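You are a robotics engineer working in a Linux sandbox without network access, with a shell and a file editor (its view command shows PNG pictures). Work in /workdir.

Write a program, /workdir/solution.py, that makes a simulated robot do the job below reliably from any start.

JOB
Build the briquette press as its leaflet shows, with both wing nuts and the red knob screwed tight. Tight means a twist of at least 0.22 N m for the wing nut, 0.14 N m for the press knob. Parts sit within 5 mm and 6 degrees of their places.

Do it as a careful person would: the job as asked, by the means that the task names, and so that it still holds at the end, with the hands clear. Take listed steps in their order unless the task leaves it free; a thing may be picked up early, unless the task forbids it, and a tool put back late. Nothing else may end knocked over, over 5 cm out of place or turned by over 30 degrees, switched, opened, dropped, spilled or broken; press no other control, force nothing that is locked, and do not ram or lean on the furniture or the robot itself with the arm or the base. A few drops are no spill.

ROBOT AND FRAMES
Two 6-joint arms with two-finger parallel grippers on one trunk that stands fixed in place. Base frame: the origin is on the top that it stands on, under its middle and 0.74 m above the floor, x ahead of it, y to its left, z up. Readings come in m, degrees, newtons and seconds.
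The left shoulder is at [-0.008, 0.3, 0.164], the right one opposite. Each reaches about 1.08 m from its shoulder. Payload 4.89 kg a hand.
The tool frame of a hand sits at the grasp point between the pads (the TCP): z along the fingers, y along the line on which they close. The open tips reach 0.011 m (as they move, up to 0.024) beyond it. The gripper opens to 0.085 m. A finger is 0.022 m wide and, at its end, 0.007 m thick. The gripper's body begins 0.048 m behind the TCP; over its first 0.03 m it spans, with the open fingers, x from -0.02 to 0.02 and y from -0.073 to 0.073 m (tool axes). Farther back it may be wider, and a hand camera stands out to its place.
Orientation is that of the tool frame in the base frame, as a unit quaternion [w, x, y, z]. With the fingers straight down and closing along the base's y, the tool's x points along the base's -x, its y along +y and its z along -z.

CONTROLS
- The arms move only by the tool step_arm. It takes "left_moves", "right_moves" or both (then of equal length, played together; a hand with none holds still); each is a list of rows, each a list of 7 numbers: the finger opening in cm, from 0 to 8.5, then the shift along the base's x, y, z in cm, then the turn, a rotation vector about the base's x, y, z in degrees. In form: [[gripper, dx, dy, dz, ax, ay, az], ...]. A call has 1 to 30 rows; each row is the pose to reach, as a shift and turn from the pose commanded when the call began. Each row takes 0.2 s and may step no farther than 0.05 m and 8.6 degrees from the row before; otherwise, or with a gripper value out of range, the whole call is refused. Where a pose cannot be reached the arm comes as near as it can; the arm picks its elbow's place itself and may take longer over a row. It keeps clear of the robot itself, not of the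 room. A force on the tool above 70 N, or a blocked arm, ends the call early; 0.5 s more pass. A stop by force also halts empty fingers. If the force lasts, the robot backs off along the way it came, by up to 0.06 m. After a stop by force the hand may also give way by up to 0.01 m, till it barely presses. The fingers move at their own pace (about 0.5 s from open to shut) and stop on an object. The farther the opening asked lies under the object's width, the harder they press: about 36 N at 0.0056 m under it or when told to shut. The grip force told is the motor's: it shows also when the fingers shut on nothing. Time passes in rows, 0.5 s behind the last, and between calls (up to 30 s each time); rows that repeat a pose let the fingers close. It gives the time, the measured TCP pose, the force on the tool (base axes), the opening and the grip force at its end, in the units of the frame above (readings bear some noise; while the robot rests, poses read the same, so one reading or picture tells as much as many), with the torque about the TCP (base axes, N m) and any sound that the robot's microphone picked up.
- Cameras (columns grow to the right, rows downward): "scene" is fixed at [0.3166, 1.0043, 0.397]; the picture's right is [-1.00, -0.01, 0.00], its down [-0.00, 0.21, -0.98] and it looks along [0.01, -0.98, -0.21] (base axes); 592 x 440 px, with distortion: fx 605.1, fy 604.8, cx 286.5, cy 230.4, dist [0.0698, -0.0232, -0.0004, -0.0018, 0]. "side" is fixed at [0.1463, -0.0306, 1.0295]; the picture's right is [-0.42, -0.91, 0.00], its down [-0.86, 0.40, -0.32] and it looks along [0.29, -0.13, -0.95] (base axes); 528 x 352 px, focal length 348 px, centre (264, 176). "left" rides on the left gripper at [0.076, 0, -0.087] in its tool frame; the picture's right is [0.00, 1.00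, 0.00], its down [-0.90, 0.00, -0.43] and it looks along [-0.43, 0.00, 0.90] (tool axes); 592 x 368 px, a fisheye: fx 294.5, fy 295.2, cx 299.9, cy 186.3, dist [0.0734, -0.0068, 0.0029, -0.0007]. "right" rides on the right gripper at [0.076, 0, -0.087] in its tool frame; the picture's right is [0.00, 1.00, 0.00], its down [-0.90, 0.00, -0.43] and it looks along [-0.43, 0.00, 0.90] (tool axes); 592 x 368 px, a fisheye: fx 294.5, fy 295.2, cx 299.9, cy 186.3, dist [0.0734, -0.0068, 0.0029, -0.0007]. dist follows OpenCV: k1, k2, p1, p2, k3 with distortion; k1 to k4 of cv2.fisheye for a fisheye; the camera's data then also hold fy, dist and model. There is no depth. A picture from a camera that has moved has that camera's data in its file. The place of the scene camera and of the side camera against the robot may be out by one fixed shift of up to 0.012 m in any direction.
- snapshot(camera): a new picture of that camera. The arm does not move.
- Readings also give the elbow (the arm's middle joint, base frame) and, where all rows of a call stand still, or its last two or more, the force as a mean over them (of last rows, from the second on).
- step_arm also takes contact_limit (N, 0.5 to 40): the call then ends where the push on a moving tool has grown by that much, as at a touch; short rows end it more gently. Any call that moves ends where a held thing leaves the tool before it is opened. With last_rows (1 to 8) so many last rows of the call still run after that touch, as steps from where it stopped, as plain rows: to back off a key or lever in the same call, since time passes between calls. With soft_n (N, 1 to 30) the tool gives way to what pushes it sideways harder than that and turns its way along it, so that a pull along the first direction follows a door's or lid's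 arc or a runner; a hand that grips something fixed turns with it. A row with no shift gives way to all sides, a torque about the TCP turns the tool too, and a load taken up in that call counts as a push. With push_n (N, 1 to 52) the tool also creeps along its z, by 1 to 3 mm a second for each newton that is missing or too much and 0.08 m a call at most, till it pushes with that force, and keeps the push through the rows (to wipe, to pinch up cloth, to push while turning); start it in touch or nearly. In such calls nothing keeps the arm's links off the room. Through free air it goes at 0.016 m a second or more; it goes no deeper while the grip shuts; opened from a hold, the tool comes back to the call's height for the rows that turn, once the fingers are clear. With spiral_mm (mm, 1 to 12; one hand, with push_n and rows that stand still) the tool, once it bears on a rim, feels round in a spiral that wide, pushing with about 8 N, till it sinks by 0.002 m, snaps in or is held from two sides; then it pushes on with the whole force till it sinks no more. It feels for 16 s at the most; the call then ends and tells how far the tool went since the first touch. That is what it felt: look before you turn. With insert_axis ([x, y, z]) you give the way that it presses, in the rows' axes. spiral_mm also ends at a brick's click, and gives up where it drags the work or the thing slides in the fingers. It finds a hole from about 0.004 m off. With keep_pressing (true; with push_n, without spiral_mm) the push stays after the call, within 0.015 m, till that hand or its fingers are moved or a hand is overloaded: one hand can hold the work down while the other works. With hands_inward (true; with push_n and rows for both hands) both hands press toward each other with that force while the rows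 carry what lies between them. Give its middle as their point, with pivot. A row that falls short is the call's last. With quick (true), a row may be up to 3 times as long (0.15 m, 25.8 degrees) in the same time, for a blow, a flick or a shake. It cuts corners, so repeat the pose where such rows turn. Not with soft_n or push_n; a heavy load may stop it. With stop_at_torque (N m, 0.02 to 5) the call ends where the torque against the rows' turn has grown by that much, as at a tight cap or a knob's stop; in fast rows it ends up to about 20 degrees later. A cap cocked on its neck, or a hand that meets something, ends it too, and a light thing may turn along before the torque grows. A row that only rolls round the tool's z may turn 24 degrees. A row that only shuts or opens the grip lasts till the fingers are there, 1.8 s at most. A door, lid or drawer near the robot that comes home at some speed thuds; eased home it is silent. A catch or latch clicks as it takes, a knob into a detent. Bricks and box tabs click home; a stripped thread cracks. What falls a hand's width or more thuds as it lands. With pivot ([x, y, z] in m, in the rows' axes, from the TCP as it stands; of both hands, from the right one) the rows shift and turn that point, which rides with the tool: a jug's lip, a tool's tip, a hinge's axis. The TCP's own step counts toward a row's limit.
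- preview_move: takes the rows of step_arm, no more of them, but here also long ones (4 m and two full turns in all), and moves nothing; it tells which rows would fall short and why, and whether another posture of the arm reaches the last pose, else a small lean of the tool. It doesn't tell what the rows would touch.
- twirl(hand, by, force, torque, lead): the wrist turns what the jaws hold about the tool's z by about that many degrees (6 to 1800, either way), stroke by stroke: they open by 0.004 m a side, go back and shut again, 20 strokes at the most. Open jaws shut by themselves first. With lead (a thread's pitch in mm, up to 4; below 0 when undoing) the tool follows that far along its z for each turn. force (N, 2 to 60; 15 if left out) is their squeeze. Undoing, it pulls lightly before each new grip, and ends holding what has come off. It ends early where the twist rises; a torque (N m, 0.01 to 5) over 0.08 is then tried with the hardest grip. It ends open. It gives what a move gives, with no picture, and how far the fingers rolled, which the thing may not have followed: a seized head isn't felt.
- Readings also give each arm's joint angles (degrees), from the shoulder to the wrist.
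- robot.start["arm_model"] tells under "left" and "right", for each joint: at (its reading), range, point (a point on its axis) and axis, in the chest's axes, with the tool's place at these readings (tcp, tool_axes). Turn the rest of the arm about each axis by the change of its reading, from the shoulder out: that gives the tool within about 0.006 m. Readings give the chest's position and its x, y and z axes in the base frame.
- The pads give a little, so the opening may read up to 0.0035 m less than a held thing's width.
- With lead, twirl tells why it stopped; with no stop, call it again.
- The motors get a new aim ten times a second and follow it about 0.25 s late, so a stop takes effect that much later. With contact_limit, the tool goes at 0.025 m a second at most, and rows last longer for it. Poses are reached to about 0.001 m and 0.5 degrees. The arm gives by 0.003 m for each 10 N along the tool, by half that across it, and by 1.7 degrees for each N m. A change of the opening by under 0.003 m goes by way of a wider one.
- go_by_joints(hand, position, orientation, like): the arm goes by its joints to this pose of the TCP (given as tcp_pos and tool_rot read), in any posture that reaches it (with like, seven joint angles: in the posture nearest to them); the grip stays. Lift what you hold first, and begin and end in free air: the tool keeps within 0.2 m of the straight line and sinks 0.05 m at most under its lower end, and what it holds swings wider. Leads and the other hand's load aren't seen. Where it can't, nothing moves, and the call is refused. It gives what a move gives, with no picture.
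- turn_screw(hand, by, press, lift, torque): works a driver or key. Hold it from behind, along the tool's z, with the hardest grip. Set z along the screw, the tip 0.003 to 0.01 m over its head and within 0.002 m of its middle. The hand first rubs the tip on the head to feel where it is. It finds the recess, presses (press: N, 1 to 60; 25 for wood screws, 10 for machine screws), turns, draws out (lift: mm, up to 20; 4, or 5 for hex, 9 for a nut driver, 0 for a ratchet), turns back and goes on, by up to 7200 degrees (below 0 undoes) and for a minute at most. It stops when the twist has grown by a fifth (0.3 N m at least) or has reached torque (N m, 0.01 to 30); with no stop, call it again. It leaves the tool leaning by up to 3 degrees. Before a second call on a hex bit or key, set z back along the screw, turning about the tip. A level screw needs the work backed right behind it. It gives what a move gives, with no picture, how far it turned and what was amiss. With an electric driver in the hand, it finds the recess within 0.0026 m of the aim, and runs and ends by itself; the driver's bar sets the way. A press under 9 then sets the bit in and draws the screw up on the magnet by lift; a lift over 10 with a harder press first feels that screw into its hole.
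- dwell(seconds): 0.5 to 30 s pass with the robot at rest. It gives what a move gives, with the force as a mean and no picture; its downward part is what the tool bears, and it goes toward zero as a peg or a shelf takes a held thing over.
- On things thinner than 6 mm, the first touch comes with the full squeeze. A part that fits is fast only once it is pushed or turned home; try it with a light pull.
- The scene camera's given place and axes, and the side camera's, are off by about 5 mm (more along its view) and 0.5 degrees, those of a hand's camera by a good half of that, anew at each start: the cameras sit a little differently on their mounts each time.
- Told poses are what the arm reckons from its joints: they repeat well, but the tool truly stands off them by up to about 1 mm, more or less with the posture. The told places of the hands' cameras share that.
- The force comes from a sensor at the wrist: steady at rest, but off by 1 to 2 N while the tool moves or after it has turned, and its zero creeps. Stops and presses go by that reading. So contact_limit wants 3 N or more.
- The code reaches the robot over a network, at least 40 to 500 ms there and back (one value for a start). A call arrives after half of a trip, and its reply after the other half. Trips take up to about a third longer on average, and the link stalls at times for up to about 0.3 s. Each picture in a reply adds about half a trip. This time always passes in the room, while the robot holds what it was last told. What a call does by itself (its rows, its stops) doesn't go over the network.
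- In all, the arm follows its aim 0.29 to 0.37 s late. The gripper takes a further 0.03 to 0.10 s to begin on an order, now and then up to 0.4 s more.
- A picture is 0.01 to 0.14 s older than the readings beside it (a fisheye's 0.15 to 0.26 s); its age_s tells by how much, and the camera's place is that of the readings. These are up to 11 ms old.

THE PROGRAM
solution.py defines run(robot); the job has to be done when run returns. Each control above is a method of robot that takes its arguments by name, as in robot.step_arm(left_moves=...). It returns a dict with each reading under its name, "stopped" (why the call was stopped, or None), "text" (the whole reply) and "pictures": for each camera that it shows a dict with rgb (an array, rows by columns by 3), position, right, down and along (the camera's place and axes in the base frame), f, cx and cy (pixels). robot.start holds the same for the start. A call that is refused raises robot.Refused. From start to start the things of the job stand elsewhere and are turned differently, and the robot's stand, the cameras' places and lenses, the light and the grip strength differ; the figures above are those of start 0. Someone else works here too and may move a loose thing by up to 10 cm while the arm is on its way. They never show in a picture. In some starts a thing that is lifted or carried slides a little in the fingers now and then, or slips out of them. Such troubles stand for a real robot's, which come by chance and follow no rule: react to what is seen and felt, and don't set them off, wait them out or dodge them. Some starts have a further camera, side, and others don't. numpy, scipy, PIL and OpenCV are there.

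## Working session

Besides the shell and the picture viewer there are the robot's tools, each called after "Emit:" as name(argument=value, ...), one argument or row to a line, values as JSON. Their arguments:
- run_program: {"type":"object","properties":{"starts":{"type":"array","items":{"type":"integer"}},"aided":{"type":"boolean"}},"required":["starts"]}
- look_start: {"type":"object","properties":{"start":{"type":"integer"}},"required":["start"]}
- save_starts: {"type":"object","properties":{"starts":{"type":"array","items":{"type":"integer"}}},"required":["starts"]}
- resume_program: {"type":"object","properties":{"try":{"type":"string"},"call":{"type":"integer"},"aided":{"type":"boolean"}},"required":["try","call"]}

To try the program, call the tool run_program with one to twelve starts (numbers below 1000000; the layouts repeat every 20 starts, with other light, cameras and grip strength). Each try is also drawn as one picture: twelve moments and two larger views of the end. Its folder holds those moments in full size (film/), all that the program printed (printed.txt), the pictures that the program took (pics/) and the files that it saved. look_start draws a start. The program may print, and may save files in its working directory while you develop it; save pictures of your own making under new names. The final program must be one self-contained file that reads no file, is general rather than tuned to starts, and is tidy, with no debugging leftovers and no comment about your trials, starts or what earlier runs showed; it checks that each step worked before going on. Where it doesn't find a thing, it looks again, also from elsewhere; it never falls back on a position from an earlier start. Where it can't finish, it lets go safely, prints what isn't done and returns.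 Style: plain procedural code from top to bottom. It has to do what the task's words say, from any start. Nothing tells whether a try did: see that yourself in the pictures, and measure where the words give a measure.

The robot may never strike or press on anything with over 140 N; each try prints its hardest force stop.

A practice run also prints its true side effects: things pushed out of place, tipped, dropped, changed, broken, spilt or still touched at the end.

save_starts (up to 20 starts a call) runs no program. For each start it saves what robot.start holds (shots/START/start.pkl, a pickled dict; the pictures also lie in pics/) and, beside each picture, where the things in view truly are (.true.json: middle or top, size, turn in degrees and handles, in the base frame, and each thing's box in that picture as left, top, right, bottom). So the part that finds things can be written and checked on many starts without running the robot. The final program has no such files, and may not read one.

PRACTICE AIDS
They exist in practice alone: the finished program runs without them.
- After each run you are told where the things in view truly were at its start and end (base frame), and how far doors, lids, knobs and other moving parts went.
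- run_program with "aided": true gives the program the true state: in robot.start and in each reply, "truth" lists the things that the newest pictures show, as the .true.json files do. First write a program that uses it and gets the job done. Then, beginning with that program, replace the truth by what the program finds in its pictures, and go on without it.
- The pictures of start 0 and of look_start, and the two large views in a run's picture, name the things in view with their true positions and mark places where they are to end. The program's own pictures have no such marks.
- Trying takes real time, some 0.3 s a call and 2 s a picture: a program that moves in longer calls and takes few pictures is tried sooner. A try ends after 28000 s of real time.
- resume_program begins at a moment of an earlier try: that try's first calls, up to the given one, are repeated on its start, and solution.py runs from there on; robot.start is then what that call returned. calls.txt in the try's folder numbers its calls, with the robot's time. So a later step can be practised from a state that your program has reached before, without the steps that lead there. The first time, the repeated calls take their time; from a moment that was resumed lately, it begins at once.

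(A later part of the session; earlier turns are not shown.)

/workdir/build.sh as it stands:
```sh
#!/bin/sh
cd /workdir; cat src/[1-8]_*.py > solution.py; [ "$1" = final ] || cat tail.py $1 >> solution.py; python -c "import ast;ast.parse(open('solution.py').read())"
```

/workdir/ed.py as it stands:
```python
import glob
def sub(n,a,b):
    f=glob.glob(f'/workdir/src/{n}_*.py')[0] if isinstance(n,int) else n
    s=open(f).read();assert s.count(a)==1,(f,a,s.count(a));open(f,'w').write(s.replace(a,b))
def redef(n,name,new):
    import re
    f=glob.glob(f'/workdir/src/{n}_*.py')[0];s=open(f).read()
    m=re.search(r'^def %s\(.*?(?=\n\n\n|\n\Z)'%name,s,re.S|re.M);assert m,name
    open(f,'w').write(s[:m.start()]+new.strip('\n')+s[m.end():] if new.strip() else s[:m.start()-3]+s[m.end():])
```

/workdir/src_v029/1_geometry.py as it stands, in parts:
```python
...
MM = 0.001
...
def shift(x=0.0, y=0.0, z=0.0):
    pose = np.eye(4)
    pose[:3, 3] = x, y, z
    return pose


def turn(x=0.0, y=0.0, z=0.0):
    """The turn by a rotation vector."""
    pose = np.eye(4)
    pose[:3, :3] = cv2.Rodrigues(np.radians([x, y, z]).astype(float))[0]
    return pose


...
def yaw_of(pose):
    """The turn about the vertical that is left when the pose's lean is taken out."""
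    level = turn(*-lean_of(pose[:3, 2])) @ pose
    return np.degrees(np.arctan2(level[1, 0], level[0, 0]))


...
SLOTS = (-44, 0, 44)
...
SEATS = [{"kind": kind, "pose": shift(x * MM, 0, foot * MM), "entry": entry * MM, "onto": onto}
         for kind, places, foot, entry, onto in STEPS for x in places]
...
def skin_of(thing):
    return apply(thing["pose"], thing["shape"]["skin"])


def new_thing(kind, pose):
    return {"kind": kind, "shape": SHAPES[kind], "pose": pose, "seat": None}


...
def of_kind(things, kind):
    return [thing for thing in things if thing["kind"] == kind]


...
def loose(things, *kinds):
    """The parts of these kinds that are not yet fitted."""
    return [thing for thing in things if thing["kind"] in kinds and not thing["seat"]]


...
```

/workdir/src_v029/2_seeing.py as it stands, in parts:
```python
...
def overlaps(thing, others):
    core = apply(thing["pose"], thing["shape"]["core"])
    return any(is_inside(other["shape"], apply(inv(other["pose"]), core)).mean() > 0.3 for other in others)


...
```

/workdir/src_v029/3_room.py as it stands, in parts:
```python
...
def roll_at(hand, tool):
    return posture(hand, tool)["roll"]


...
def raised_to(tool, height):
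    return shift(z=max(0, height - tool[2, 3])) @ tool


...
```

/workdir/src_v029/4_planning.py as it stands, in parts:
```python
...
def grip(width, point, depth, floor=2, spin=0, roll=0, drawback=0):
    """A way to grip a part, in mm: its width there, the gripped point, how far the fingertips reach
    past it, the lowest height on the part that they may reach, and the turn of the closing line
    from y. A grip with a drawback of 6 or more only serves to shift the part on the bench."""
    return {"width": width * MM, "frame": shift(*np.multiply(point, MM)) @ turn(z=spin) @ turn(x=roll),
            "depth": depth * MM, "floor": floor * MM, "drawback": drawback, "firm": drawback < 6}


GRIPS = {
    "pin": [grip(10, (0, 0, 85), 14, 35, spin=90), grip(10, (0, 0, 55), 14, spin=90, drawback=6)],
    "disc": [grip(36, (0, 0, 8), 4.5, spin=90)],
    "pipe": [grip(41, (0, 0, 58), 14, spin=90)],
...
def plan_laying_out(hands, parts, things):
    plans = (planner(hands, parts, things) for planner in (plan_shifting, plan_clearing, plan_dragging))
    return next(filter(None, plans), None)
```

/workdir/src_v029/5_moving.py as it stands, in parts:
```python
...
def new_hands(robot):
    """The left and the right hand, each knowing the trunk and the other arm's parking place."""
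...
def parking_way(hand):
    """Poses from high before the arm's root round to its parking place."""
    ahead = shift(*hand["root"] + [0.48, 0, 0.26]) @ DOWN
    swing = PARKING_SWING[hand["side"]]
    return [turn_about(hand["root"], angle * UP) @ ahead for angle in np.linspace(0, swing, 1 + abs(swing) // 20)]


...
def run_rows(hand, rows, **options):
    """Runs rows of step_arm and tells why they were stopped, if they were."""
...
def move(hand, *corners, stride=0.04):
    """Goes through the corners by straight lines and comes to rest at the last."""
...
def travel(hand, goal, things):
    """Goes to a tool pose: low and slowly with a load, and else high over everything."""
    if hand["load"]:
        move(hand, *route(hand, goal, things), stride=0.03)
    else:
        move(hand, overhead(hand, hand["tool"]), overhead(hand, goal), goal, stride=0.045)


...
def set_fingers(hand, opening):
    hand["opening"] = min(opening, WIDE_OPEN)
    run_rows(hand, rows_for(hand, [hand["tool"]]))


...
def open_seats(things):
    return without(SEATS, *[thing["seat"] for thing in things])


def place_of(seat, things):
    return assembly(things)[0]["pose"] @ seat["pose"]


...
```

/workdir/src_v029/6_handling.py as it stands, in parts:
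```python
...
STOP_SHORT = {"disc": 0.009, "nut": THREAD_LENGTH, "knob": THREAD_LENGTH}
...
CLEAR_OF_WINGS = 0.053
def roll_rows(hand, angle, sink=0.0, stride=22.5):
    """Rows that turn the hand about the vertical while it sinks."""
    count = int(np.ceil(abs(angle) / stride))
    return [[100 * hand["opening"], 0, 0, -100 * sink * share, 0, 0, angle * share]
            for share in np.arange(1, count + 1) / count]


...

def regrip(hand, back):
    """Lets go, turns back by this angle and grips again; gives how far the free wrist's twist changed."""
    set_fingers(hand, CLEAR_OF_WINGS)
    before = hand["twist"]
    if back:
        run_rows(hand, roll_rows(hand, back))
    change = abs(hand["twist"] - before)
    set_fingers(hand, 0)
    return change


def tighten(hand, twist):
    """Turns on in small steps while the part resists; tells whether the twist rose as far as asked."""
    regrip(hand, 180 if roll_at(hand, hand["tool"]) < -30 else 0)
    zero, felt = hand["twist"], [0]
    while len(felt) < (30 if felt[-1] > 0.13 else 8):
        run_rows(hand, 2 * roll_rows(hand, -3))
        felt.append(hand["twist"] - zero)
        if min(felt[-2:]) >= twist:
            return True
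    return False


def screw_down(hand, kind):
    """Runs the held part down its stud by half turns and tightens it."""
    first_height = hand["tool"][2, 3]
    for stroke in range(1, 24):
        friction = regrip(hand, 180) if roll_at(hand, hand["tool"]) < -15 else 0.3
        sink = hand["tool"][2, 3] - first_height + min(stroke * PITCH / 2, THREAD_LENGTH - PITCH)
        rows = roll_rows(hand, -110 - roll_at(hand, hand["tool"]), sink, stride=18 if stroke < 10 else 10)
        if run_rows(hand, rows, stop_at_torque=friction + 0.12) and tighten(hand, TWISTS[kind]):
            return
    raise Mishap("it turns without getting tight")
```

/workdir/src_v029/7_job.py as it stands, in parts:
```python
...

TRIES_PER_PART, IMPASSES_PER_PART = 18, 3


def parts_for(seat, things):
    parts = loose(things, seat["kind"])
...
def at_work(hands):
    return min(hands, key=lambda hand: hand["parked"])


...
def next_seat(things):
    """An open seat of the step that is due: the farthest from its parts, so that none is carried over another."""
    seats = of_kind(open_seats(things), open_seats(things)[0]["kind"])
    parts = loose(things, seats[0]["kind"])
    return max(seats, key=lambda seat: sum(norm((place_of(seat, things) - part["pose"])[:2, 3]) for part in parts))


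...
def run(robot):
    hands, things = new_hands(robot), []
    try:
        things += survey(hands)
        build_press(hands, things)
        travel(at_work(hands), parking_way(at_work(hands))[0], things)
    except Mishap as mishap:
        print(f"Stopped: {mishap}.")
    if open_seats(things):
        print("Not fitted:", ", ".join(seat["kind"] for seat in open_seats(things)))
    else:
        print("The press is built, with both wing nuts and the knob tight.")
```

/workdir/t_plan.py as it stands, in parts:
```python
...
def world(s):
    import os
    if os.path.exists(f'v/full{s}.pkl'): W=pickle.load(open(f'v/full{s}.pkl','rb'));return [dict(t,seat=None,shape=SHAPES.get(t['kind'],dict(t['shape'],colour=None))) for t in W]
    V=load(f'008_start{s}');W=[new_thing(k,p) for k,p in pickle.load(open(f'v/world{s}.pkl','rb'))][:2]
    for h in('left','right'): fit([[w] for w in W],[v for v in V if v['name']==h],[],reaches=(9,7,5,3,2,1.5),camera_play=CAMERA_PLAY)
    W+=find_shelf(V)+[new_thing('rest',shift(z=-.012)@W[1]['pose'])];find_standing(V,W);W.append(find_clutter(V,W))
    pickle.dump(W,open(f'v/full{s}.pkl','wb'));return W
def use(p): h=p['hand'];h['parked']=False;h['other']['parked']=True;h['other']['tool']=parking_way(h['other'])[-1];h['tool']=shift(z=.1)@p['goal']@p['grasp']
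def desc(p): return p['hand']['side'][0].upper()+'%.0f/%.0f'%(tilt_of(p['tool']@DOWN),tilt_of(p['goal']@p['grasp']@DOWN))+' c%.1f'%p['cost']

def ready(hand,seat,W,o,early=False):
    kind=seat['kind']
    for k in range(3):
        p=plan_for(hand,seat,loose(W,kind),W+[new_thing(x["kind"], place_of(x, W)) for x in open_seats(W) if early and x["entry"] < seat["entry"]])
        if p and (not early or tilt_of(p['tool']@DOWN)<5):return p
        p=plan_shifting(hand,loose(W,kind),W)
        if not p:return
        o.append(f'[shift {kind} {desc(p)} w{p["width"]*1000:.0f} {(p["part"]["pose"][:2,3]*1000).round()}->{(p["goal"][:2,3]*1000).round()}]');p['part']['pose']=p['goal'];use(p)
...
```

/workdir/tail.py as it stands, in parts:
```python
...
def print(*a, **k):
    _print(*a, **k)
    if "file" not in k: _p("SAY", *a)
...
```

```bash
cd /workdir; python - <<'E'
from ed import *
redef(6,'regrip','''
def regrip(hand, back):
    """Lets go, turns back by this angle and grips again; gives the free wrist's twist before and after the turn."""
    set_fingers(hand, CLEAR_OF_WINGS)
    before = hand["twist"]
    if back:
        run_rows(hand, roll_rows(hand, back))
    after = hand["twist"]
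    set_fingers(hand, 0)
    return before, after
''')
redef(6,'tighten','''
def tighten(hand, twist):
    """Turns on in small steps while the part resists; tells whether the twist rose as far as asked."""
    _, free = regrip(hand, 180 if roll_at(hand, hand["tool"]) < -30 else 0)
    zero, felt = max(free, hand["twist"]), [0]
    while len(felt) < (30 if felt[-1] > 0.13 else 8):
        run_rows(hand, 2 * roll_rows(hand, -3))
        felt.append(hand["twist"] - zero)
        if min(felt[-2:]) >= twist or felt[-1] >= 1.4 * twist:
            return True
    return False
''')
sub(6,'''friction = regrip(hand, 180) if''','''friction = np.ptp(regrip(hand, 180)) if''')
E
cat layouts.py | head -30; python - <<'E'
import os;os.chdir('/workdir')
from t_plan import *
Ws=[world(s) for s in range(20) if s!=15]
from collections import defaultdict
P=defaultdict(list);G=defaultdict(list)
for W in Ws:
    for t in W:
        if t['kind']=='clutter':continue
        P[t['kind']].append([*t['pose'][:2,3]*1000,(yaw_of(t['pose'])%180)])
        if t['kind'] in('shelf','rest'):continue
        for u in W:
            if u is t or u['kind'] in('clutter','shelf','rest'):continue
            G[t['kind']].append(cKDTree(skin_of(u)[:,:2]).query(skin_of(t)[:,:2])[0].min()*1000)
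for k,v in P.items():print(k,np.min(v,0).round(),np.max(v,0).round(),np.sort(G[k])[:8].round())
E
```

```text
import json,glob,numpy as np,cv2
def truth(i):
    T={}
    for f in glob.glob(f'shots/{i}/pics/*.true.json'):
        for t in json.load(open(f))['things']:
            T[(t['name'],tuple(t['centre']))]=t
    return list(T.values())
if __name__=='__main__':
    by={}
    tiles=[]
    for i in range(20):
        im=np.full((300,400,3),255,np.uint8)
        T=truth(i)
        for t in T:
            by.setdefault(t['name'],[]).append(t['centre']+[t['yaw']]+t['size']+t['foot_top_z'])
            c=np.array(t['centre'][:2]);a=np.radians(t['yaw']);u=np.array([np.cos(a),np.sin(a)]);v=np.array([-u[1],u[0]])
            P=[c+sx*u*t['size'][0]/2+sy*v*t['size'][1]/2 for sx,sy in[(1,1),(1,-1),(-1,-1),(-1,1)]]
            Q=np.array([[(0.28-p[1])*480,(0.65-p[0])*480] for p in P]).astype(np.int32)
            col={'press base':(0,160,0),'guide plate':(200,0,0),'press bar':(30,60,140),'press knob':(0,0,255),'wing nut':(0,200,220),'hollow plunger':(60,140,200),'press pipe':(60,60,60),'ejector disc':(200,180,180),'core pin':(200,0,200)}.get(t['name'],(0,0,0))
            cv2.fillPoly(im,[Q],col)
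        cv2.putText(im,f'{i} n={len(T)}',(5,20),0,.6,(0,0,0),1);cv2.rectangle(im,(0,0),(399,299),(0,0,0))
        tiles.append(im)
    cv2.imwrite('v/layouts.png',np.vstack([np.hstack(tiles[j:j+5]) for j in range(0,20,5)]))
    np.set_printoptions(suppress=True,linewidth=200)
    for k,v in by.items():
        v=np.array(v);print(k,len(v));print('  ',v.min(0));print('  ',v.max(0))
base [ 357. -163.   79.] [ 404. -110.   96.] [17. 18. 22. 23. 24. 25. 25. 26.]
plate [ 217. -170.   60.] [ 267. -120.  106.] [20. 22. 23. 25. 25. 26. 27. 27.]
shelf [544.   0.   0.] [548.   0.   0.] []
rest [ 217. -170.   60.] [ 267. -120.  106.] []
knob [ 307. -430.    0.] [ 468. -296.  180.] [25. 27. 28. 30. 30. 31. 32. 33.]
plunger [ 312. -457.    0.] [ 522. -228.  180.] [18. 22. 22. 23. 24. 24. 25. 26.]
bar [ 494. -230.   71.] [530. -67. 107.] [22. 23. 28. 29. 31. 32. 35. 36.]
disc [129. -80.   0.] [423. 189. 180.] [20. 20. 23. 23. 24. 24. 25. 25.]
pipe [310. -14.   0.] [501. 188. 180.] [20. 22. 24. 25. 25. 25. 25. 26.]
nut [ 120. -457.   82.] [ 371. -280.  173.] [22. 25. 25. 25. 26. 27. 33. 33.]
rack [487.  34.  67.] [531. 129. 100.] [0. 0. 0. 0. 0. 0. 0. 0.]
pin [478.  -9.  67.] [540. 172. 100.] [0. 0. 0. 0. 0. 0. 0. 0.]
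```

Emit:
save_starts(
  starts=[1000,1001,1002,1003,1004,1005,1006,1007,1008,1009,1010,1011,1012,1013,1014,1015,1016,1017,1018,1019],
)

```text
shots/1000: start.pkl, pics/000_scene.true.json, pics/000_right.true.json, pics/000_left.true.json, pics/000_side.true.json
shots/1001: start.pkl, pics/000_scene.true.json, pics/000_right.true.json, pics/000_left.true.json, pics/000_side.true.json
shots/1002: start.pkl, pics/000_scene.true.json, pics/000_right.true.json, pics/000_left.true.json, pics/000_side.true.json
shots/1003: start.pkl, pics/000_scene.true.json, pics/000_right.true.json, pics/000_left.true.json, pics/000_side.true.json
shots/1004: start.pkl, pics/000_scene.true.json, pics/000_right.true.json, pics/000_left.true.json, pics/000_side.true.json
shots/1005: start.pkl, pics/000_scene.true.json, pics/000_right.true.json, pics/000_left.true.json, pics/000_side.true.json
shots/1006: start.pkl, pics/000_scene.true.json, pics/000_right.true.json, pics/000_left.true.json, pics/000_side.true.json
shots/1007: start.pkl, pics/000_scene.true.json, pics/000_right.true.json, pics/000_left.true.json, pics/000_side.true.json
shots/1008: start.pkl, pics/000_scene.true.json, pics/000_right.true.json, pics/000_left.true.json, pics/000_side.true.json
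shots/1009: start.pkl, pics/000_scene.true.json, pics/000_right.true.json, pics/000_left.true.json, pics/000_side.true.json
shots/1010: start.pkl, pics/000_scene.true.json, pics/000_right.true.json, pics/000_left.true.json, pics/000_side.true.json
shots/1011: start.pkl, pics/000_scene.true.json, pics/000_right.true.json, pics/000_left.true.json, pics/000_side.true.json
shots/1012: start.pkl, pics/000_scene.true.json, pics/000_right.true.json, pics/000_left.true.json, pics/000_side.true.json
shots/1013: start.pkl, pics/000_scene.true.json, pics/000_right.true.json, pics/000_left.true.json, pics/000_side.true.json
shots/1014: start.pkl, pics/000_scene.true.json, pics/000_right.true.json, pics/000_left.true.json, pics/000_side.true.json
shots/1015: start.pkl, pics/000_scene.true.json, pics/000_right.true.json, pics/000_left.true.json, pics/000_side.true.json
shots/1016: start.pkl, pics/000_scene.true.json, pics/000_right.true.json, pics/000_left.true.json, pics/000_side.true.json
shots/1017: start.pkl, pics/000_scene.true.json, pics/000_right.true.json, pics/000_left.true.json, pics/000_side.true.json
shots/1018: start.pkl, pics/000_scene.true.json, pics/000_right.true.json, pics/000_left.true.json, pics/000_side.true.json
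shots/1019: start.pkl, pics/000_scene.true.json, pics/000_right.true.json, pics/000_left.true.json, pics/000_side.true.json
```

```bash
cd /workdir; cat > t_synth.py <<'E'
from t_plan import *
from collections import defaultdict
Ws=[world(s) for s in range(20) if s!=15];P=defaultdict(list)
for W in Ws:
    for t in W:
        if t['kind']!='clutter':P[t['kind']].append([*t['pose'][:2,3],(yaw_of(t['pose'])%180)])
P={k:np.array(v) for k,v in P.items()}
def synth(seed):
    r=np.random.default_rng(seed)
    while True:
        W=[]
        for k in ['base','plate','bar','rack']+['plunger']*3+['pipe']*3+['knob']+['disc']*3+['nut']*2:
            for _ in range(200):
                p=P[k][r.integers(len(P[k]))]+r.normal(size=3)*([.03,.03,15] if k not in('base','plate','bar','rack') else [.012,.02,6])
                if (p<P[k].min(0)-[.008,.012,6]).any() or (p>P[k].max(0)+[.005,.012,6]).any():continue
                t=new_thing(k,shift(p[0],p[1],.012*(k=='plate'))@turn(z=p[2]))
                if not W or cKDTree(np.vstack([skin_of(u)[:,:2] for u in W])).query(skin_of(t)[:,:2])[0].min()>.019 and not overlaps(t,W):break
            else:break
            W.append(t)
            if k=='plate':W.append(new_thing('rest',shift(z=-.012)@t['pose']))
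            if k=='rack':W+=[new_thing('pin',t['pose']@shift(s*MM,0,.005)) for s in SLOTS]
        else:
            S=Ws[r.integers(19)];c=of_kind(S,'clutter')[0];sk=c['shape']['skin'];sk=sk[cKDTree(np.vstack([skin_of(u)[:,:2] for u in W])).query(sk[:,:2])[0]>.02]
            return W+[dict(of_kind(S,'shelf')[0]),{**c,'shape':{**c['shape'],'skin':sk}}]
def play_out(W):
    hand=new_hands(R);hand[0]['parked']=True;o=[]
    while open_seats(W):
        seat=next_seat(W);kind=seat['kind']
        if kind=='plate':ready(hand,SEATS[-2],W,o,True)
        p=ready(hand,seat,W,o)
        if not p:
            part=loose(W,kind)[0];q=plan_laying_out(hand,loose(W,kind),W)
            o.append(f'{kind} FAIL {(part["pose"][:2,3]*1000).round()} '+(f'then {q["part"]["kind"]} w{q["width"]*1000:.0f}' if q else 'STUCK'));part['pose']=place_of(seat,W);part['seat']=seat;continue
        if '0/0' != desc(p).split()[0][1:] or p['cost']>14: o.append(f'{kind[:3]} {desc(p)}')
        p['part']['pose']=p['goal']@shift(z=-STOP_SHORT.get(kind,0));p['part']['seat']=seat;use(p)
    return o
if __name__=='__main__':
    for s in range(*map(int,sys.argv[1:])):
        t0=time.process_time();o=play_out(synth(s));print(s,'cpu %.0f'%(time.process_time()-t0),'|'.join(o),flush=True)
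E
export OMP_NUM_THREADS=1; timeout 560 python t_synth.py 0 50 > v/s1.txt 2>&1 & timeout 560 python t_synth.py 50 100 > v/s2.txt 2>&1; wait; cat v/s1.txt v/s2.txt | wc -l; grep -h -E "FAIL|Error" v/s1.txt v/s2.txt | cut -c1-300; cat v/s1.txt v/s2.txt | grep -o "shift [a-z]*" | sort | uniq -c;  cat v/s1.txt v/s2.txt | tr '|' '\n' | grep -v shift | grep -oE "[a-z]{3} [LR][0-9]+/[0-9]+" | sort | uniq -c | tr '\n' ' '
```

```text
35
10 cpu 34 [shift bar R10/10 c14.0 w8 [522. -98.]->[336. 116.]]|nut FAIL [ 157. -446.] STUCK
15 cpu 36 [shift bar R10/10 c12.8 w8 [ 508. -132.]->[336.  92.]]|nut FAIL [ 152. -436.] STUCK
16 cpu 41 [shift bar R10/10 c12.6 w8 [ 494. -191.]->[336.  92.]]|[shift nut L20/20 c8.3 w18 [ 196. -355.]->[ 168. -148.]]|nut FAIL [ 125. -339.] STUCK
59 cpu 31 [shift bar R10/10 c14.0 w8 [ 513. -133.]->[312. 140.]]|[shift nut L10/10 c10.0 w18 [ 121. -302.]->[ 192. -172.]]|nut FAIL [ 164. -398.] STUCK
64 cpu 36 [shift bar R10/10 c13.2 w8 [ 510. -138.]->[312.  92.]]|nut FAIL [ 155. -386.] STUCK
67 cpu 45 [shift bar R30/30 c16.2 w8 [ 521. -134.]->[336. 140.]]|nut FAIL [ 145. -358.] STUCK
     35 shift bar
     19 shift nut
```

```bash
cd /workdir; export OMP_NUM_THREADS=1; python - <<'E'
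from t_synth import *
d=norm(P['nut'][:,:2]-[.06,-.42],axis=1);i=d.argsort();print((d[i]*1000).round()[:14]);print((P['nut'][i,:2]*1000).round().tolist())
print(np.sort(norm(P['disc'][:,:2],axis=1))[:5])
E
sed -i 's/                t=new_thing(k,shift(p\[0\]/                if norm(p[:2]-[.06,-.42])<.134:continue\n&/' t_synth.py
nohup python t_synth.py 100 160 > v/s1.txt 2>&1 &
nohup python t_synth.py 200 260 > v/s2.txt 2>&1 &
wait
```

```text
[123. 137. 138. 141. 142. 142. 144. 146. 148. 150. 150. 157. 160. 162.]
[[160.0, -348.0], [120.0, -297.0], [168.0, -333.0], [144.0, -307.0], [156.0, -315.0], [186.0, -354.0], [194.0, -367.0], [205.0, -437.0], [148.0, -302.0], [208.0, -394.0], [201.0, -367.0], [170.0, -309.0], [180.0, -315.0], [220.0, -395.0], [155.0, -280.0], [224.0, -367.0], [205.0, -323.0], [194.0, -308.0], [219.0, -345.0], [203.0, -314.0], [221.0, -340.0], [180.0, -281.0], [214.0, -322.0], [265.0, -406.0], [270.0, -429.0], [250.0, -320.0], [258.0, -336.0], [258.0, -335.0], [275.0, -355.0], [285.0, -403.0], [282.0, -345.0], [301.0, -437.0], [314.0, -450.0], [333.0, -457.0], [336.0, -394.0], [337.0, -440.0], [344.0, -420.0], [371.0, -326.0]]
[0.14 0.15 0.15 0.15 0.16]
Still running in the background as job /tmp/bash_jobs.1000/31bb3d4fd378 (pid 4217).
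```

```bash
cd /workdir; cat v/s1.txt v/s2.txt | wc -l; grep -h -E "FAIL|Error" v/s1.txt v/s2.txt | cut -c1-300; cat v/s1.txt v/s2.txt | grep -o "shift [a-z]* [LR][0-9]*" | sort | uniq -c| tr '\n' ' ';  cat v/s1.txt v/s2.txt | tr '|' '\n' | grep -v shift | grep -oE "[a-z]{3} [LR][0-9]+/[0-9]+" | sort | uniq -c | tr '\n' ' '
```

```text
111
107 cpu 30 pin FAIL [552. 103.] then pin w0|[shift bar R10/10 c13.4 w8 [ 513. -113.]->[336. 140.]]
123 cpu 30 pin FAIL [542. 165.] then pin w0|[shift bar R30/30 c15.5 w8 [518. -59.]->[360. 140.]]
131 cpu 40 pin FAIL [550. 146.] then pin w0|[shift bar R30/30 c17.3 w8 [ 515. -239.]->[360. 116.]]
145 cpu 27 pin FAIL [541. 173.] then pin w0|[shift bar R30/30 c14.9 w8 [520. -65.]->[360.  92.]]
210 cpu 39 pin FAIL [546. 124.] then pin w0|[shift bar R30/30 c21.2 w8 [534. -84.]->[360. 116.]]|[shift nut L10/10 c7.0 w18 [ 288. -437.]->[ 144. -148.]]
232 cpu 29 pin FAIL [544. 132.] then pin w0|[shift bar R30/30 c16.7 w8 [ 521. -215.]->[312.  92.]]
254 cpu 27 pin FAIL [551. 113.] then pin w0|[shift bar R10/10 c12.5 w8 [ 507. -129.]->[360. 116.]]
     85 shift bar R10       8 shift bar R20      18 shift bar R30       1 shift knob R10       1 shift nut L0      38 shift nut L10       5 shift nut L20       5 shift nut L30       1 shift nut R0       1 shift nut R10       4 shift nut R20       3 shift nut R30       1 dis R30/30       2 nut L0/0       1 pin R10/10 
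```

```bash
cd /workdir; pkill -f t_synth; python - <<'E'
from ed import *
sub(4,'''    "pin": [grip(10, (0, 0, 85), 14, 35, spin=90), grip(10, (0, 0, 55), 14, spin=90, drawback=6)],
''','''    "pin": [grip(10, (0, aside, 85), 14 - abs(aside), 35, spin=90, drawback=1.1 * abs(aside)) for aside in (0, 5, -5)]
    + [grip(10, (0, 0, 55), 14, spin=90, drawback=6)],
''')
E
export OMP_NUM_THREADS=1; (python t_synth.py 123 124; python t_synth.py 145 146; python t_plan.py 17) > v/o1.txt & python t_synth.py 210 211;  python t_synth.py 232 233; python t_plan.py 1; wait; cat v/o1.txt
```

```text
210 cpu 35 [shift bar R30/30 c21.2 w8 [534. -84.]->[360. 116.]]|[shift nut L10/10 c7.0 w18 [ 288. -437.]->[ 144. -148.]]
232 cpu 38 [shift bar R30/30 c16.7 w8 [ 521. -215.]->[312.  92.]]
1 22 cpu 51 dis Rc8.0|dis Rc7.7|dis Rc8.1|[shift bar R10/10 c14.6 w8 [ 521. -132.]->[360. 140.]]|[shift nut L10/10 c11.7 w42 [ 156. -315.]->[ 168. -148.]]|nut Lc5.9|[shift nut L10/10 c5.5 w18 [ 337. -440.]->[ 192. -172.]]|nut Lc4.4|plu Lc4.6|plu Lc4.1|plu Rc6.5|bar Rc6.6
123 cpu 28 [shift bar R30/30 c15.5 w8 [518. -59.]->[360. 140.]]
145 cpu 34 [shift bar R30/30 c14.9 w8 [520. -65.]->[360.  92.]]
17 22 cpu 46 pin Rc7.9|dis Rc8.3|dis Rc7.5|dis Rc7.6|[shift bar R10/10 c12.9 w8 [ 505. -138.]->[360. 116.]]|nut Lc15.0|[shift nut L10/10 c5.3 w18 [ 180. -315.]->[ 264. -196.]]|nut Lc4.1|plu Lc5.1|plu Rc6.6|bar Rc6.4
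```

Emit:
save_starts(
  starts=[1020,1021,1022,1023,1024,1025,1026,1027,1028,1029,1030,1031,1032,1033,1034,1035,1036,1037,1038,1039],
)

```text
shots/1020: start.pkl, pics/000_scene.true.json, pics/000_right.true.json, pics/000_left.true.json, pics/000_side.true.json
shots/1021: start.pkl, pics/000_scene.true.json, pics/000_right.true.json, pics/000_left.true.json, pics/000_side.true.json
shots/1022: start.pkl, pics/000_scene.true.json, pics/000_right.true.json, pics/000_left.true.json, pics/000_side.true.json
shots/1023: start.pkl, pics/000_scene.true.json, pics/000_right.true.json, pics/000_left.true.json, pics/000_side.true.json
shots/1024: start.pkl, pics/000_scene.true.json, pics/000_right.true.json, pics/000_left.true.json, pics/000_side.true.json
shots/1025: start.pkl, pics/000_scene.true.json, pics/000_right.true.json, pics/000_left.true.json, pics/000_side.true.json
shots/1026: start.pkl, pics/000_scene.true.json, pics/000_right.true.json, pics/000_left.true.json, pics/000_side.true.json
shots/1027: start.pkl, pics/000_scene.true.json, pics/000_right.true.json, pics/000_left.true.json, pics/000_side.true.json
shots/1028: start.pkl, pics/000_scene.true.json, pics/000_right.true.json, pics/000_left.true.json, pics/000_side.true.json
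shots/1029: start.pkl, pics/000_scene.true.json, pics/000_right.true.json, pics/000_left.true.json, pics/000_side.true.json
shots/1030: start.pkl, pics/000_scene.true.json, pics/000_right.true.json, pics/000_left.true.json, pics/000_side.true.json
shots/1031: start.pkl, pics/000_scene.true.json, pics/000_right.true.json, pics/000_left.true.json, pics/000_side.true.json
shots/1032: start.pkl, pics/000_scene.true.json, pics/000_right.true.json, pics/000_left.true.json, pics/000_side.true.json
shots/1033: start.pkl, pics/000_scene.true.json, pics/000_right.true.json, pics/000_left.true.json, pics/000_side.true.json
shots/1034: start.pkl, pics/000_scene.true.json, pics/000_right.true.json, pics/000_left.true.json, pics/000_side.true.json
shots/1035: start.pkl, pics/000_scene.true.json, pics/000_right.true.json, pics/000_left.true.json, pics/000_side.true.json
shots/1036: start.pkl, pics/000_scene.true.json, pics/000_right.true.json, pics/000_left.true.json, pics/000_side.true.json
shots/1037: start.pkl, pics/000_scene.true.json, pics/000_right.true.json, pics/000_left.true.json, pics/000_side.true.json
shots/1038: start.pkl, pics/000_scene.true.json, pics/000_right.true.json, pics/000_left.true.json, pics/000_side.true.json
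shots/1039: start.pkl, pics/000_scene.true.json, pics/000_right.true.json, pics/000_left.true.json, pics/000_side.true.json
```

Emit:
save_starts(
  starts=[1040,1041,1042,1043,1044,1045,1046,1047,1048,1049,1050,1051,1052,1053,1054,1055,1056,1057,1058,1059],
)

```text
shots/1040: start.pkl, pics/000_scene.true.json, pics/000_right.true.json, pics/000_left.true.json, pics/000_side.true.json
shots/1041: start.pkl, pics/000_scene.true.json, pics/000_right.true.json, pics/000_left.true.json, pics/000_side.true.json
shots/1042: start.pkl, pics/000_scene.true.json, pics/000_right.true.json, pics/000_left.true.json, pics/000_side.true.json
shots/1043: start.pkl, pics/000_scene.true.json, pics/000_right.true.json, pics/000_left.true.json, pics/000_side.true.json
shots/1044: start.pkl, pics/000_scene.true.json, pics/000_right.true.json, pics/000_left.true.json, pics/000_side.true.json
shots/1045: start.pkl, pics/000_scene.true.json, pics/000_right.true.json, pics/000_left.true.json, pics/000_side.true.json
shots/1046: start.pkl, pics/000_scene.true.json, pics/000_right.true.json, pics/000_left.true.json, pics/000_side.true.json
shots/1047: start.pkl, pics/000_scene.true.json, pics/000_right.true.json, pics/000_left.true.json, pics/000_side.true.json
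shots/1048: start.pkl, pics/000_scene.true.json, pics/000_right.true.json, pics/000_left.true.json, pics/000_side.true.json
shots/1049: start.pkl, pics/000_scene.true.json, pics/000_right.true.json, pics/000_left.true.json, pics/000_side.true.json
shots/1050: start.pkl, pics/000_scene.true.json, pics/000_right.true.json, pics/000_left.true.json, pics/000_side.true.json
shots/1051: start.pkl, pics/000_scene.true.json, pics/000_right.true.json, pics/000_left.true.json, pics/000_side.true.json
shots/1052: start.pkl, pics/000_scene.true.json, pics/000_right.true.json, pics/000_left.true.json, pics/000_side.true.json
shots/1053: start.pkl, pics/000_scene.true.json, pics/000_right.true.json, pics/000_left.true.json, pics/000_side.true.json
shots/1054: start.pkl, pics/000_scene.true.json, pics/000_right.true.json, pics/000_left.true.json, pics/000_side.true.json
shots/1055: start.pkl, pics/000_scene.true.json, pics/000_right.true.json, pics/000_left.true.json, pics/000_side.true.json
shots/1056: start.pkl, pics/000_scene.true.json, pics/000_right.true.json, pics/000_left.true.json, pics/000_side.true.json
shots/1057: start.pkl, pics/000_scene.true.json, pics/000_right.true.json, pics/000_left.true.json, pics/000_side.true.json
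shots/1058: start.pkl, pics/000_scene.true.json, pics/000_right.true.json, pics/000_left.true.json, pics/000_side.true.json
shots/1059: start.pkl, pics/000_scene.true.json, pics/000_right.true.json, pics/000_left.true.json, pics/000_side.true.json
```

Emit:
save_starts(
  starts=[1060,1061,1062,1063,1064,1065,1066,1067,1068,1069,1070,1071,1072,1073,1074,1075,1076,1077,1078,1079],
)

```text
shots/1060: start.pkl, pics/000_scene.true.json, pics/000_right.true.json, pics/000_left.true.json, pics/000_side.true.json
shots/1061: start.pkl, pics/000_scene.true.json, pics/000_right.true.json, pics/000_left.true.json, pics/000_side.true.json
shots/1062: start.pkl, pics/000_scene.true.json, pics/000_right.true.json, pics/000_left.true.json, pics/000_side.true.json
shots/1063: start.pkl, pics/000_scene.true.json, pics/000_right.true.json, pics/000_left.true.json, pics/000_side.true.json
shots/1064: start.pkl, pics/000_scene.true.json, pics/000_right.true.json, pics/000_left.true.json, pics/000_side.true.json
shots/1065: start.pkl, pics/000_scene.true.json, pics/000_right.true.json, pics/000_left.true.json, pics/000_side.true.json
shots/1066: start.pkl, pics/000_scene.true.json, pics/000_right.true.json, pics/000_left.true.json, pics/000_side.true.json
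shots/1067: start.pkl, pics/000_scene.true.json, pics/000_right.true.json, pics/000_left.true.json, pics/000_side.true.json
shots/1068: start.pkl, pics/000_scene.true.json, pics/000_right.true.json, pics/000_left.true.json, pics/000_side.true.json
shots/1069: start.pkl, pics/000_scene.true.json, pics/000_right.true.json, pics/000_left.true.json, pics/000_side.true.json
shots/1070: start.pkl, pics/000_scene.true.json, pics/000_right.true.json, pics/000_left.true.json, pics/000_side.true.json
shots/1071: start.pkl, pics/000_scene.true.json, pics/000_right.true.json, pics/000_left.true.json, pics/000_side.true.json
shots/1072: start.pkl, pics/000_scene.true.json, pics/000_right.true.json, pics/000_left.true.json, pics/000_side.true.json
shots/1073: start.pkl, pics/000_scene.true.json, pics/000_right.true.json, pics/000_left.true.json, pics/000_side.true.json
shots/1074: start.pkl, pics/000_scene.true.json, pics/000_right.true.json, pics/000_left.true.json, pics/000_side.true.json
shots/1075: start.pkl, pics/000_scene.true.json, pics/000_right.true.json, pics/000_left.true.json, pics/000_side.true.json
shots/1076: start.pkl, pics/000_scene.true.json, pics/000_right.true.json, pics/000_left.true.json, pics/000_side.true.json
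shots/1077: start.pkl, pics/000_scene.true.json, pics/000_right.true.json, pics/000_left.true.json, pics/000_side.true.json
shots/1078: start.pkl, pics/000_scene.true.json, pics/000_right.true.json, pics/000_left.true.json, pics/000_side.true.json
shots/1079: start.pkl, pics/000_scene.true.json, pics/000_right.true.json, pics/000_left.true.json, pics/000_side.true.json
```

Emit:
save_starts(
  starts=[1080,1081,1082,1083,1084,1085,1086,1087,1088,1089,1090,1091,1092,1093,1094,1095,1096,1097,1098,1099],
)

```text
shots/1080: start.pkl, pics/000_scene.true.json, pics/000_right.true.json, pics/000_left.true.json, pics/000_side.true.json
shots/1081: start.pkl, pics/000_scene.true.json, pics/000_right.true.json, pics/000_left.true.json, pics/000_side.true.json
shots/1082: start.pkl, pics/000_scene.true.json, pics/000_right.true.json, pics/000_left.true.json, pics/000_side.true.json
shots/1083: start.pkl, pics/000_scene.true.json, pics/000_right.true.json, pics/000_left.true.json, pics/000_side.true.json
shots/1084: start.pkl, pics/000_scene.true.json, pics/000_right.true.json, pics/000_left.true.json, pics/000_side.true.json
shots/1085: start.pkl, pics/000_scene.true.json, pics/000_right.true.json, pics/000_left.true.json, pics/000_side.true.json
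shots/1086: start.pkl, pics/000_scene.true.json, pics/000_right.true.json, pics/000_left.true.json, pics/000_side.true.json
shots/1087: start.pkl, pics/000_scene.true.json, pics/000_right.true.json, pics/000_left.true.json, pics/000_side.true.json
shots/1088: start.pkl, pics/000_scene.true.json, pics/000_right.true.json, pics/000_left.true.json, pics/000_side.true.json
shots/1089: start.pkl, pics/000_scene.true.json, pics/000_right.true.json, pics/000_left.true.json, pics/000_side.true.json
shots/1090: start.pkl, pics/000_scene.true.json, pics/000_right.true.json, pics/000_left.true.json, pics/000_side.true.json
shots/1091: start.pkl, pics/000_scene.true.json, pics/000_right.true.json, pics/000_left.true.json, pics/000_side.true.json
shots/1092: start.pkl, pics/000_scene.true.json, pics/000_right.true.json, pics/000_left.true.json, pics/000_side.true.json
shots/1093: start.pkl, pics/000_scene.true.json, pics/000_right.true.json, pics/000_left.true.json, pics/000_side.true.json
shots/1094: start.pkl, pics/000_scene.true.json, pics/000_right.true.json, pics/000_left.true.json, pics/000_side.true.json
shots/1095: start.pkl, pics/000_scene.true.json, pics/000_right.true.json, pics/000_left.true.json, pics/000_side.true.json
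shots/1096: start.pkl, pics/000_scene.true.json, pics/000_right.true.json, pics/000_left.true.json, pics/000_side.true.json
shots/1097: start.pkl, pics/000_scene.true.json, pics/000_right.true.json, pics/000_left.true.json, pics/000_side.true.json
shots/1098: start.pkl, pics/000_scene.true.json, pics/000_right.true.json, pics/000_left.true.json, pics/000_side.true.json
shots/1099: start.pkl, pics/000_scene.true.json, pics/000_right.true.json, pics/000_left.true.json, pics/000_side.true.json
```

Emit:
save_starts(
  starts=[1100,1101,1102,1103,1104,1105,1106,1107,1108,1109,1110,1111,1112,1113,1114,1115,1116,1117,1118,1119],
)

```text
shots/1100: start.pkl, pics/000_scene.true.json, pics/000_right.true.json, pics/000_left.true.json, pics/000_side.true.json
shots/1101: start.pkl, pics/000_scene.true.json, pics/000_right.true.json, pics/000_left.true.json, pics/000_side.true.json
shots/1102: start.pkl, pics/000_scene.true.json, pics/000_right.true.json, pics/000_left.true.json, pics/000_side.true.json
shots/1103: start.pkl, pics/000_scene.true.json, pics/000_right.true.json, pics/000_left.true.json, pics/000_side.true.json
shots/1104: start.pkl, pics/000_scene.true.json, pics/000_right.true.json, pics/000_left.true.json, pics/000_side.true.json
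shots/1105: start.pkl, pics/000_scene.true.json, pics/000_right.true.json, pics/000_left.true.json, pics/000_side.true.json
shots/1106: start.pkl, pics/000_scene.true.json, pics/000_right.true.json, pics/000_left.true.json, pics/000_side.true.json
shots/1107: start.pkl, pics/000_scene.true.json, pics/000_right.true.json, pics/000_left.true.json, pics/000_side.true.json
shots/1108: start.pkl, pics/000_scene.true.json, pics/000_right.true.json, pics/000_left.true.json, pics/000_side.true.json
shots/1109: start.pkl, pics/000_scene.true.json, pics/000_right.true.json, pics/000_left.true.json, pics/000_side.true.json
shots/1110: start.pkl, pics/000_scene.true.json, pics/000_right.true.json, pics/000_left.true.json, pics/000_side.true.json
shots/1111: start.pkl, pics/000_scene.true.json, pics/000_right.true.json, pics/000_left.true.json, pics/000_side.true.json
shots/1112: start.pkl, pics/000_scene.true.json, pics/000_right.true.json, pics/000_left.true.json, pics/000_side.true.json
shots/1113: start.pkl, pics/000_scene.true.json, pics/000_right.true.json, pics/000_left.true.json, pics/000_side.true.json
shots/1114: start.pkl, pics/000_scene.true.json, pics/000_right.true.json, pics/000_left.true.json, pics/000_side.true.json
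shots/1115: start.pkl, pics/000_scene.true.json, pics/000_right.true.json, pics/000_left.true.json, pics/000_side.true.json
shots/1116: start.pkl, pics/000_scene.true.json, pics/000_right.true.json, pics/000_left.true.json, pics/000_side.true.json
shots/1117: start.pkl, pics/000_scene.true.json, pics/000_right.true.json, pics/000_left.true.json, pics/000_side.true.json
shots/1118: start.pkl, pics/000_scene.true.json, pics/000_right.true.json, pics/000_left.true.json, pics/000_side.true.json
shots/1119: start.pkl, pics/000_scene.true.json, pics/000_right.true.json, pics/000_left.true.json, pics/000_side.true.json
```

```bash
cd /workdir; cat > t_ext.py <<'E'
from dev import *
def stats(f):
    im=np.array(Image.open(f).convert('RGB')).astype(np.float32);l=np.log(cv2.GaussianBlur(im,(0,0),2)+4);g=im.mean(2)
    m=g>50
    hp=g-cv2.GaussianBlur(g,(0,0),1);c=(im[...,0]-im[...,1]);ch=cv2.GaussianBlur(c,(0,0),.8)-cv2.GaussianBlur(c,(0,0),2)
    gr=lambda a:np.percentile(np.hypot(*np.gradient(a)),99.5)
    return [l[...,1].mean(),(l[...,0]-l[...,1])[m].mean(),(l[...,1]-l[...,2])[m].mean(),np.log(np.median(abs(hp))/g.mean()),np.log(np.median(abs(ch))/g.mean()),np.log(gr(g)/gr(cv2.GaussianBlur(g,(0,0),2))),np.log((l[...,0]-l[...,2])[m].std())]
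S=list(range(1000,1120))+list(range(60,80))
F={s:f'shots/{s}' if s>=1000 else sorted(glob.glob(f'runs/02[89]_start{s}'))[-1] for s in S}
names='bright rg gb noise cnoise sharp sat'.split()
for cam in('right','left'):
    X=np.array([stats(f'{F[s]}/pics/000_{cam}.png') for s in S]);A=np.array(S)
    for k in range(20):X[A%20==k]-=X[A%20==k].mean(0)
    for j,n in enumerate(names):
        o=X[:120,j].argsort();print(cam,n,[(int(A[i]),round(float(X[i,j]),2)) for i in [*o[:3],*o[-3:]]],'tested',X[120:,j].min().round(2),X[120:,j].max().round(2))
E
python t_ext.py
```

```text
right bright [(1021, -0.26), (1038, -0.24), (1094, -0.22), (1042, 0.24), (1097, 0.27), (1032, 0.3)] tested -0.24 0.25
right rg [(1110, -0.18), (1102, -0.09), (1033, -0.07), (1118, 0.07), (1056, 0.08), (1070, 0.09)] tested -0.07 0.07
right gb [(1110, -0.1), (1071, -0.09), (1019, -0.09), (1069, 0.06), (1040, 0.07), (1013, 0.09)] tested -0.07 0.08
right noise [(1042, -0.58), (1011, -0.53), (1071, -0.52), (1045, 0.51), (1096, 0.59), (1052, 0.6)] tested -0.37 0.49
right cnoise [(1042, -0.66), (1011, -0.57), (1071, -0.54), (1088, 0.57), (1096, 0.58), (1052, 0.64)] tested -0.54 0.58
right sharp [(1092, -0.21), (1065, -0.21), (1073, -0.2), (1019, 0.19), (1106, 0.19), (1064, 0.2)] tested -0.16 0.22
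right sat [(1032, -0.12), (1007, -0.12), (1102, -0.11), (1106, 0.1), (1093, 0.1), (1078, 0.12)] tested -0.15 0.13
left bright [(1089, -0.43), (1038, -0.26), (1033, -0.22), (1113, 0.24), (1032, 0.26), (1034, 0.39)] tested -0.32 0.37
left rg [(1046, -0.07), (1113, -0.07), (1100, -0.06), (1080, 0.05), (1089, 0.05), (1062, 0.05)] tested -0.03 0.06
left gb [(1100, -0.12), (1018, -0.1), (1009, -0.1), (1030, 0.07), (1021, 0.07), (1114, 0.08)] tested -0.11 0.07
left noise [(1063, -0.6), (1017, -0.51), (1091, -0.5), (1064, 0.56), (1003, 0.61), (1030, 0.67)] tested -0.57 0.64
left cnoise [(1063, -0.55), (1032, -0.55), (1017, -0.53), (1064, 0.52), (1003, 0.58), (1030, 0.63)] tested -0.55 0.6
left sharp [(1027, -0.26), (1054, -0.22), (1075, -0.22), (1114, 0.21), (1062, 0.23), (1097, 0.26)] tested -0.25 0.16
left sat [(1039, -0.21), (1017, -0.18), (1107, -0.18), (1041, 0.15), (1070, 0.16), (1097, 0.16)] tested -0.15 0.12
```

```bash
cd /workdir; python - <<'E'
from ed import *
sub(7,'''        travel(at_work(hands), parking_way(at_work(hands))[0], things)
''','''        move(at_work(hands), raised_to(at_work(hands)["tool"], WELL_CLEAR))
''')
sub(7,'''TRIES_PER_PART, IMPASSES_PER_PART = 18, 3
''','''TRIES_PER_PART, IMPASSES_PER_PART = 18, 3
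# The height at which the working hand ends.
WELL_CLEAR = 0.36
''')
E
./build.sh
```

```text
(no output)
```

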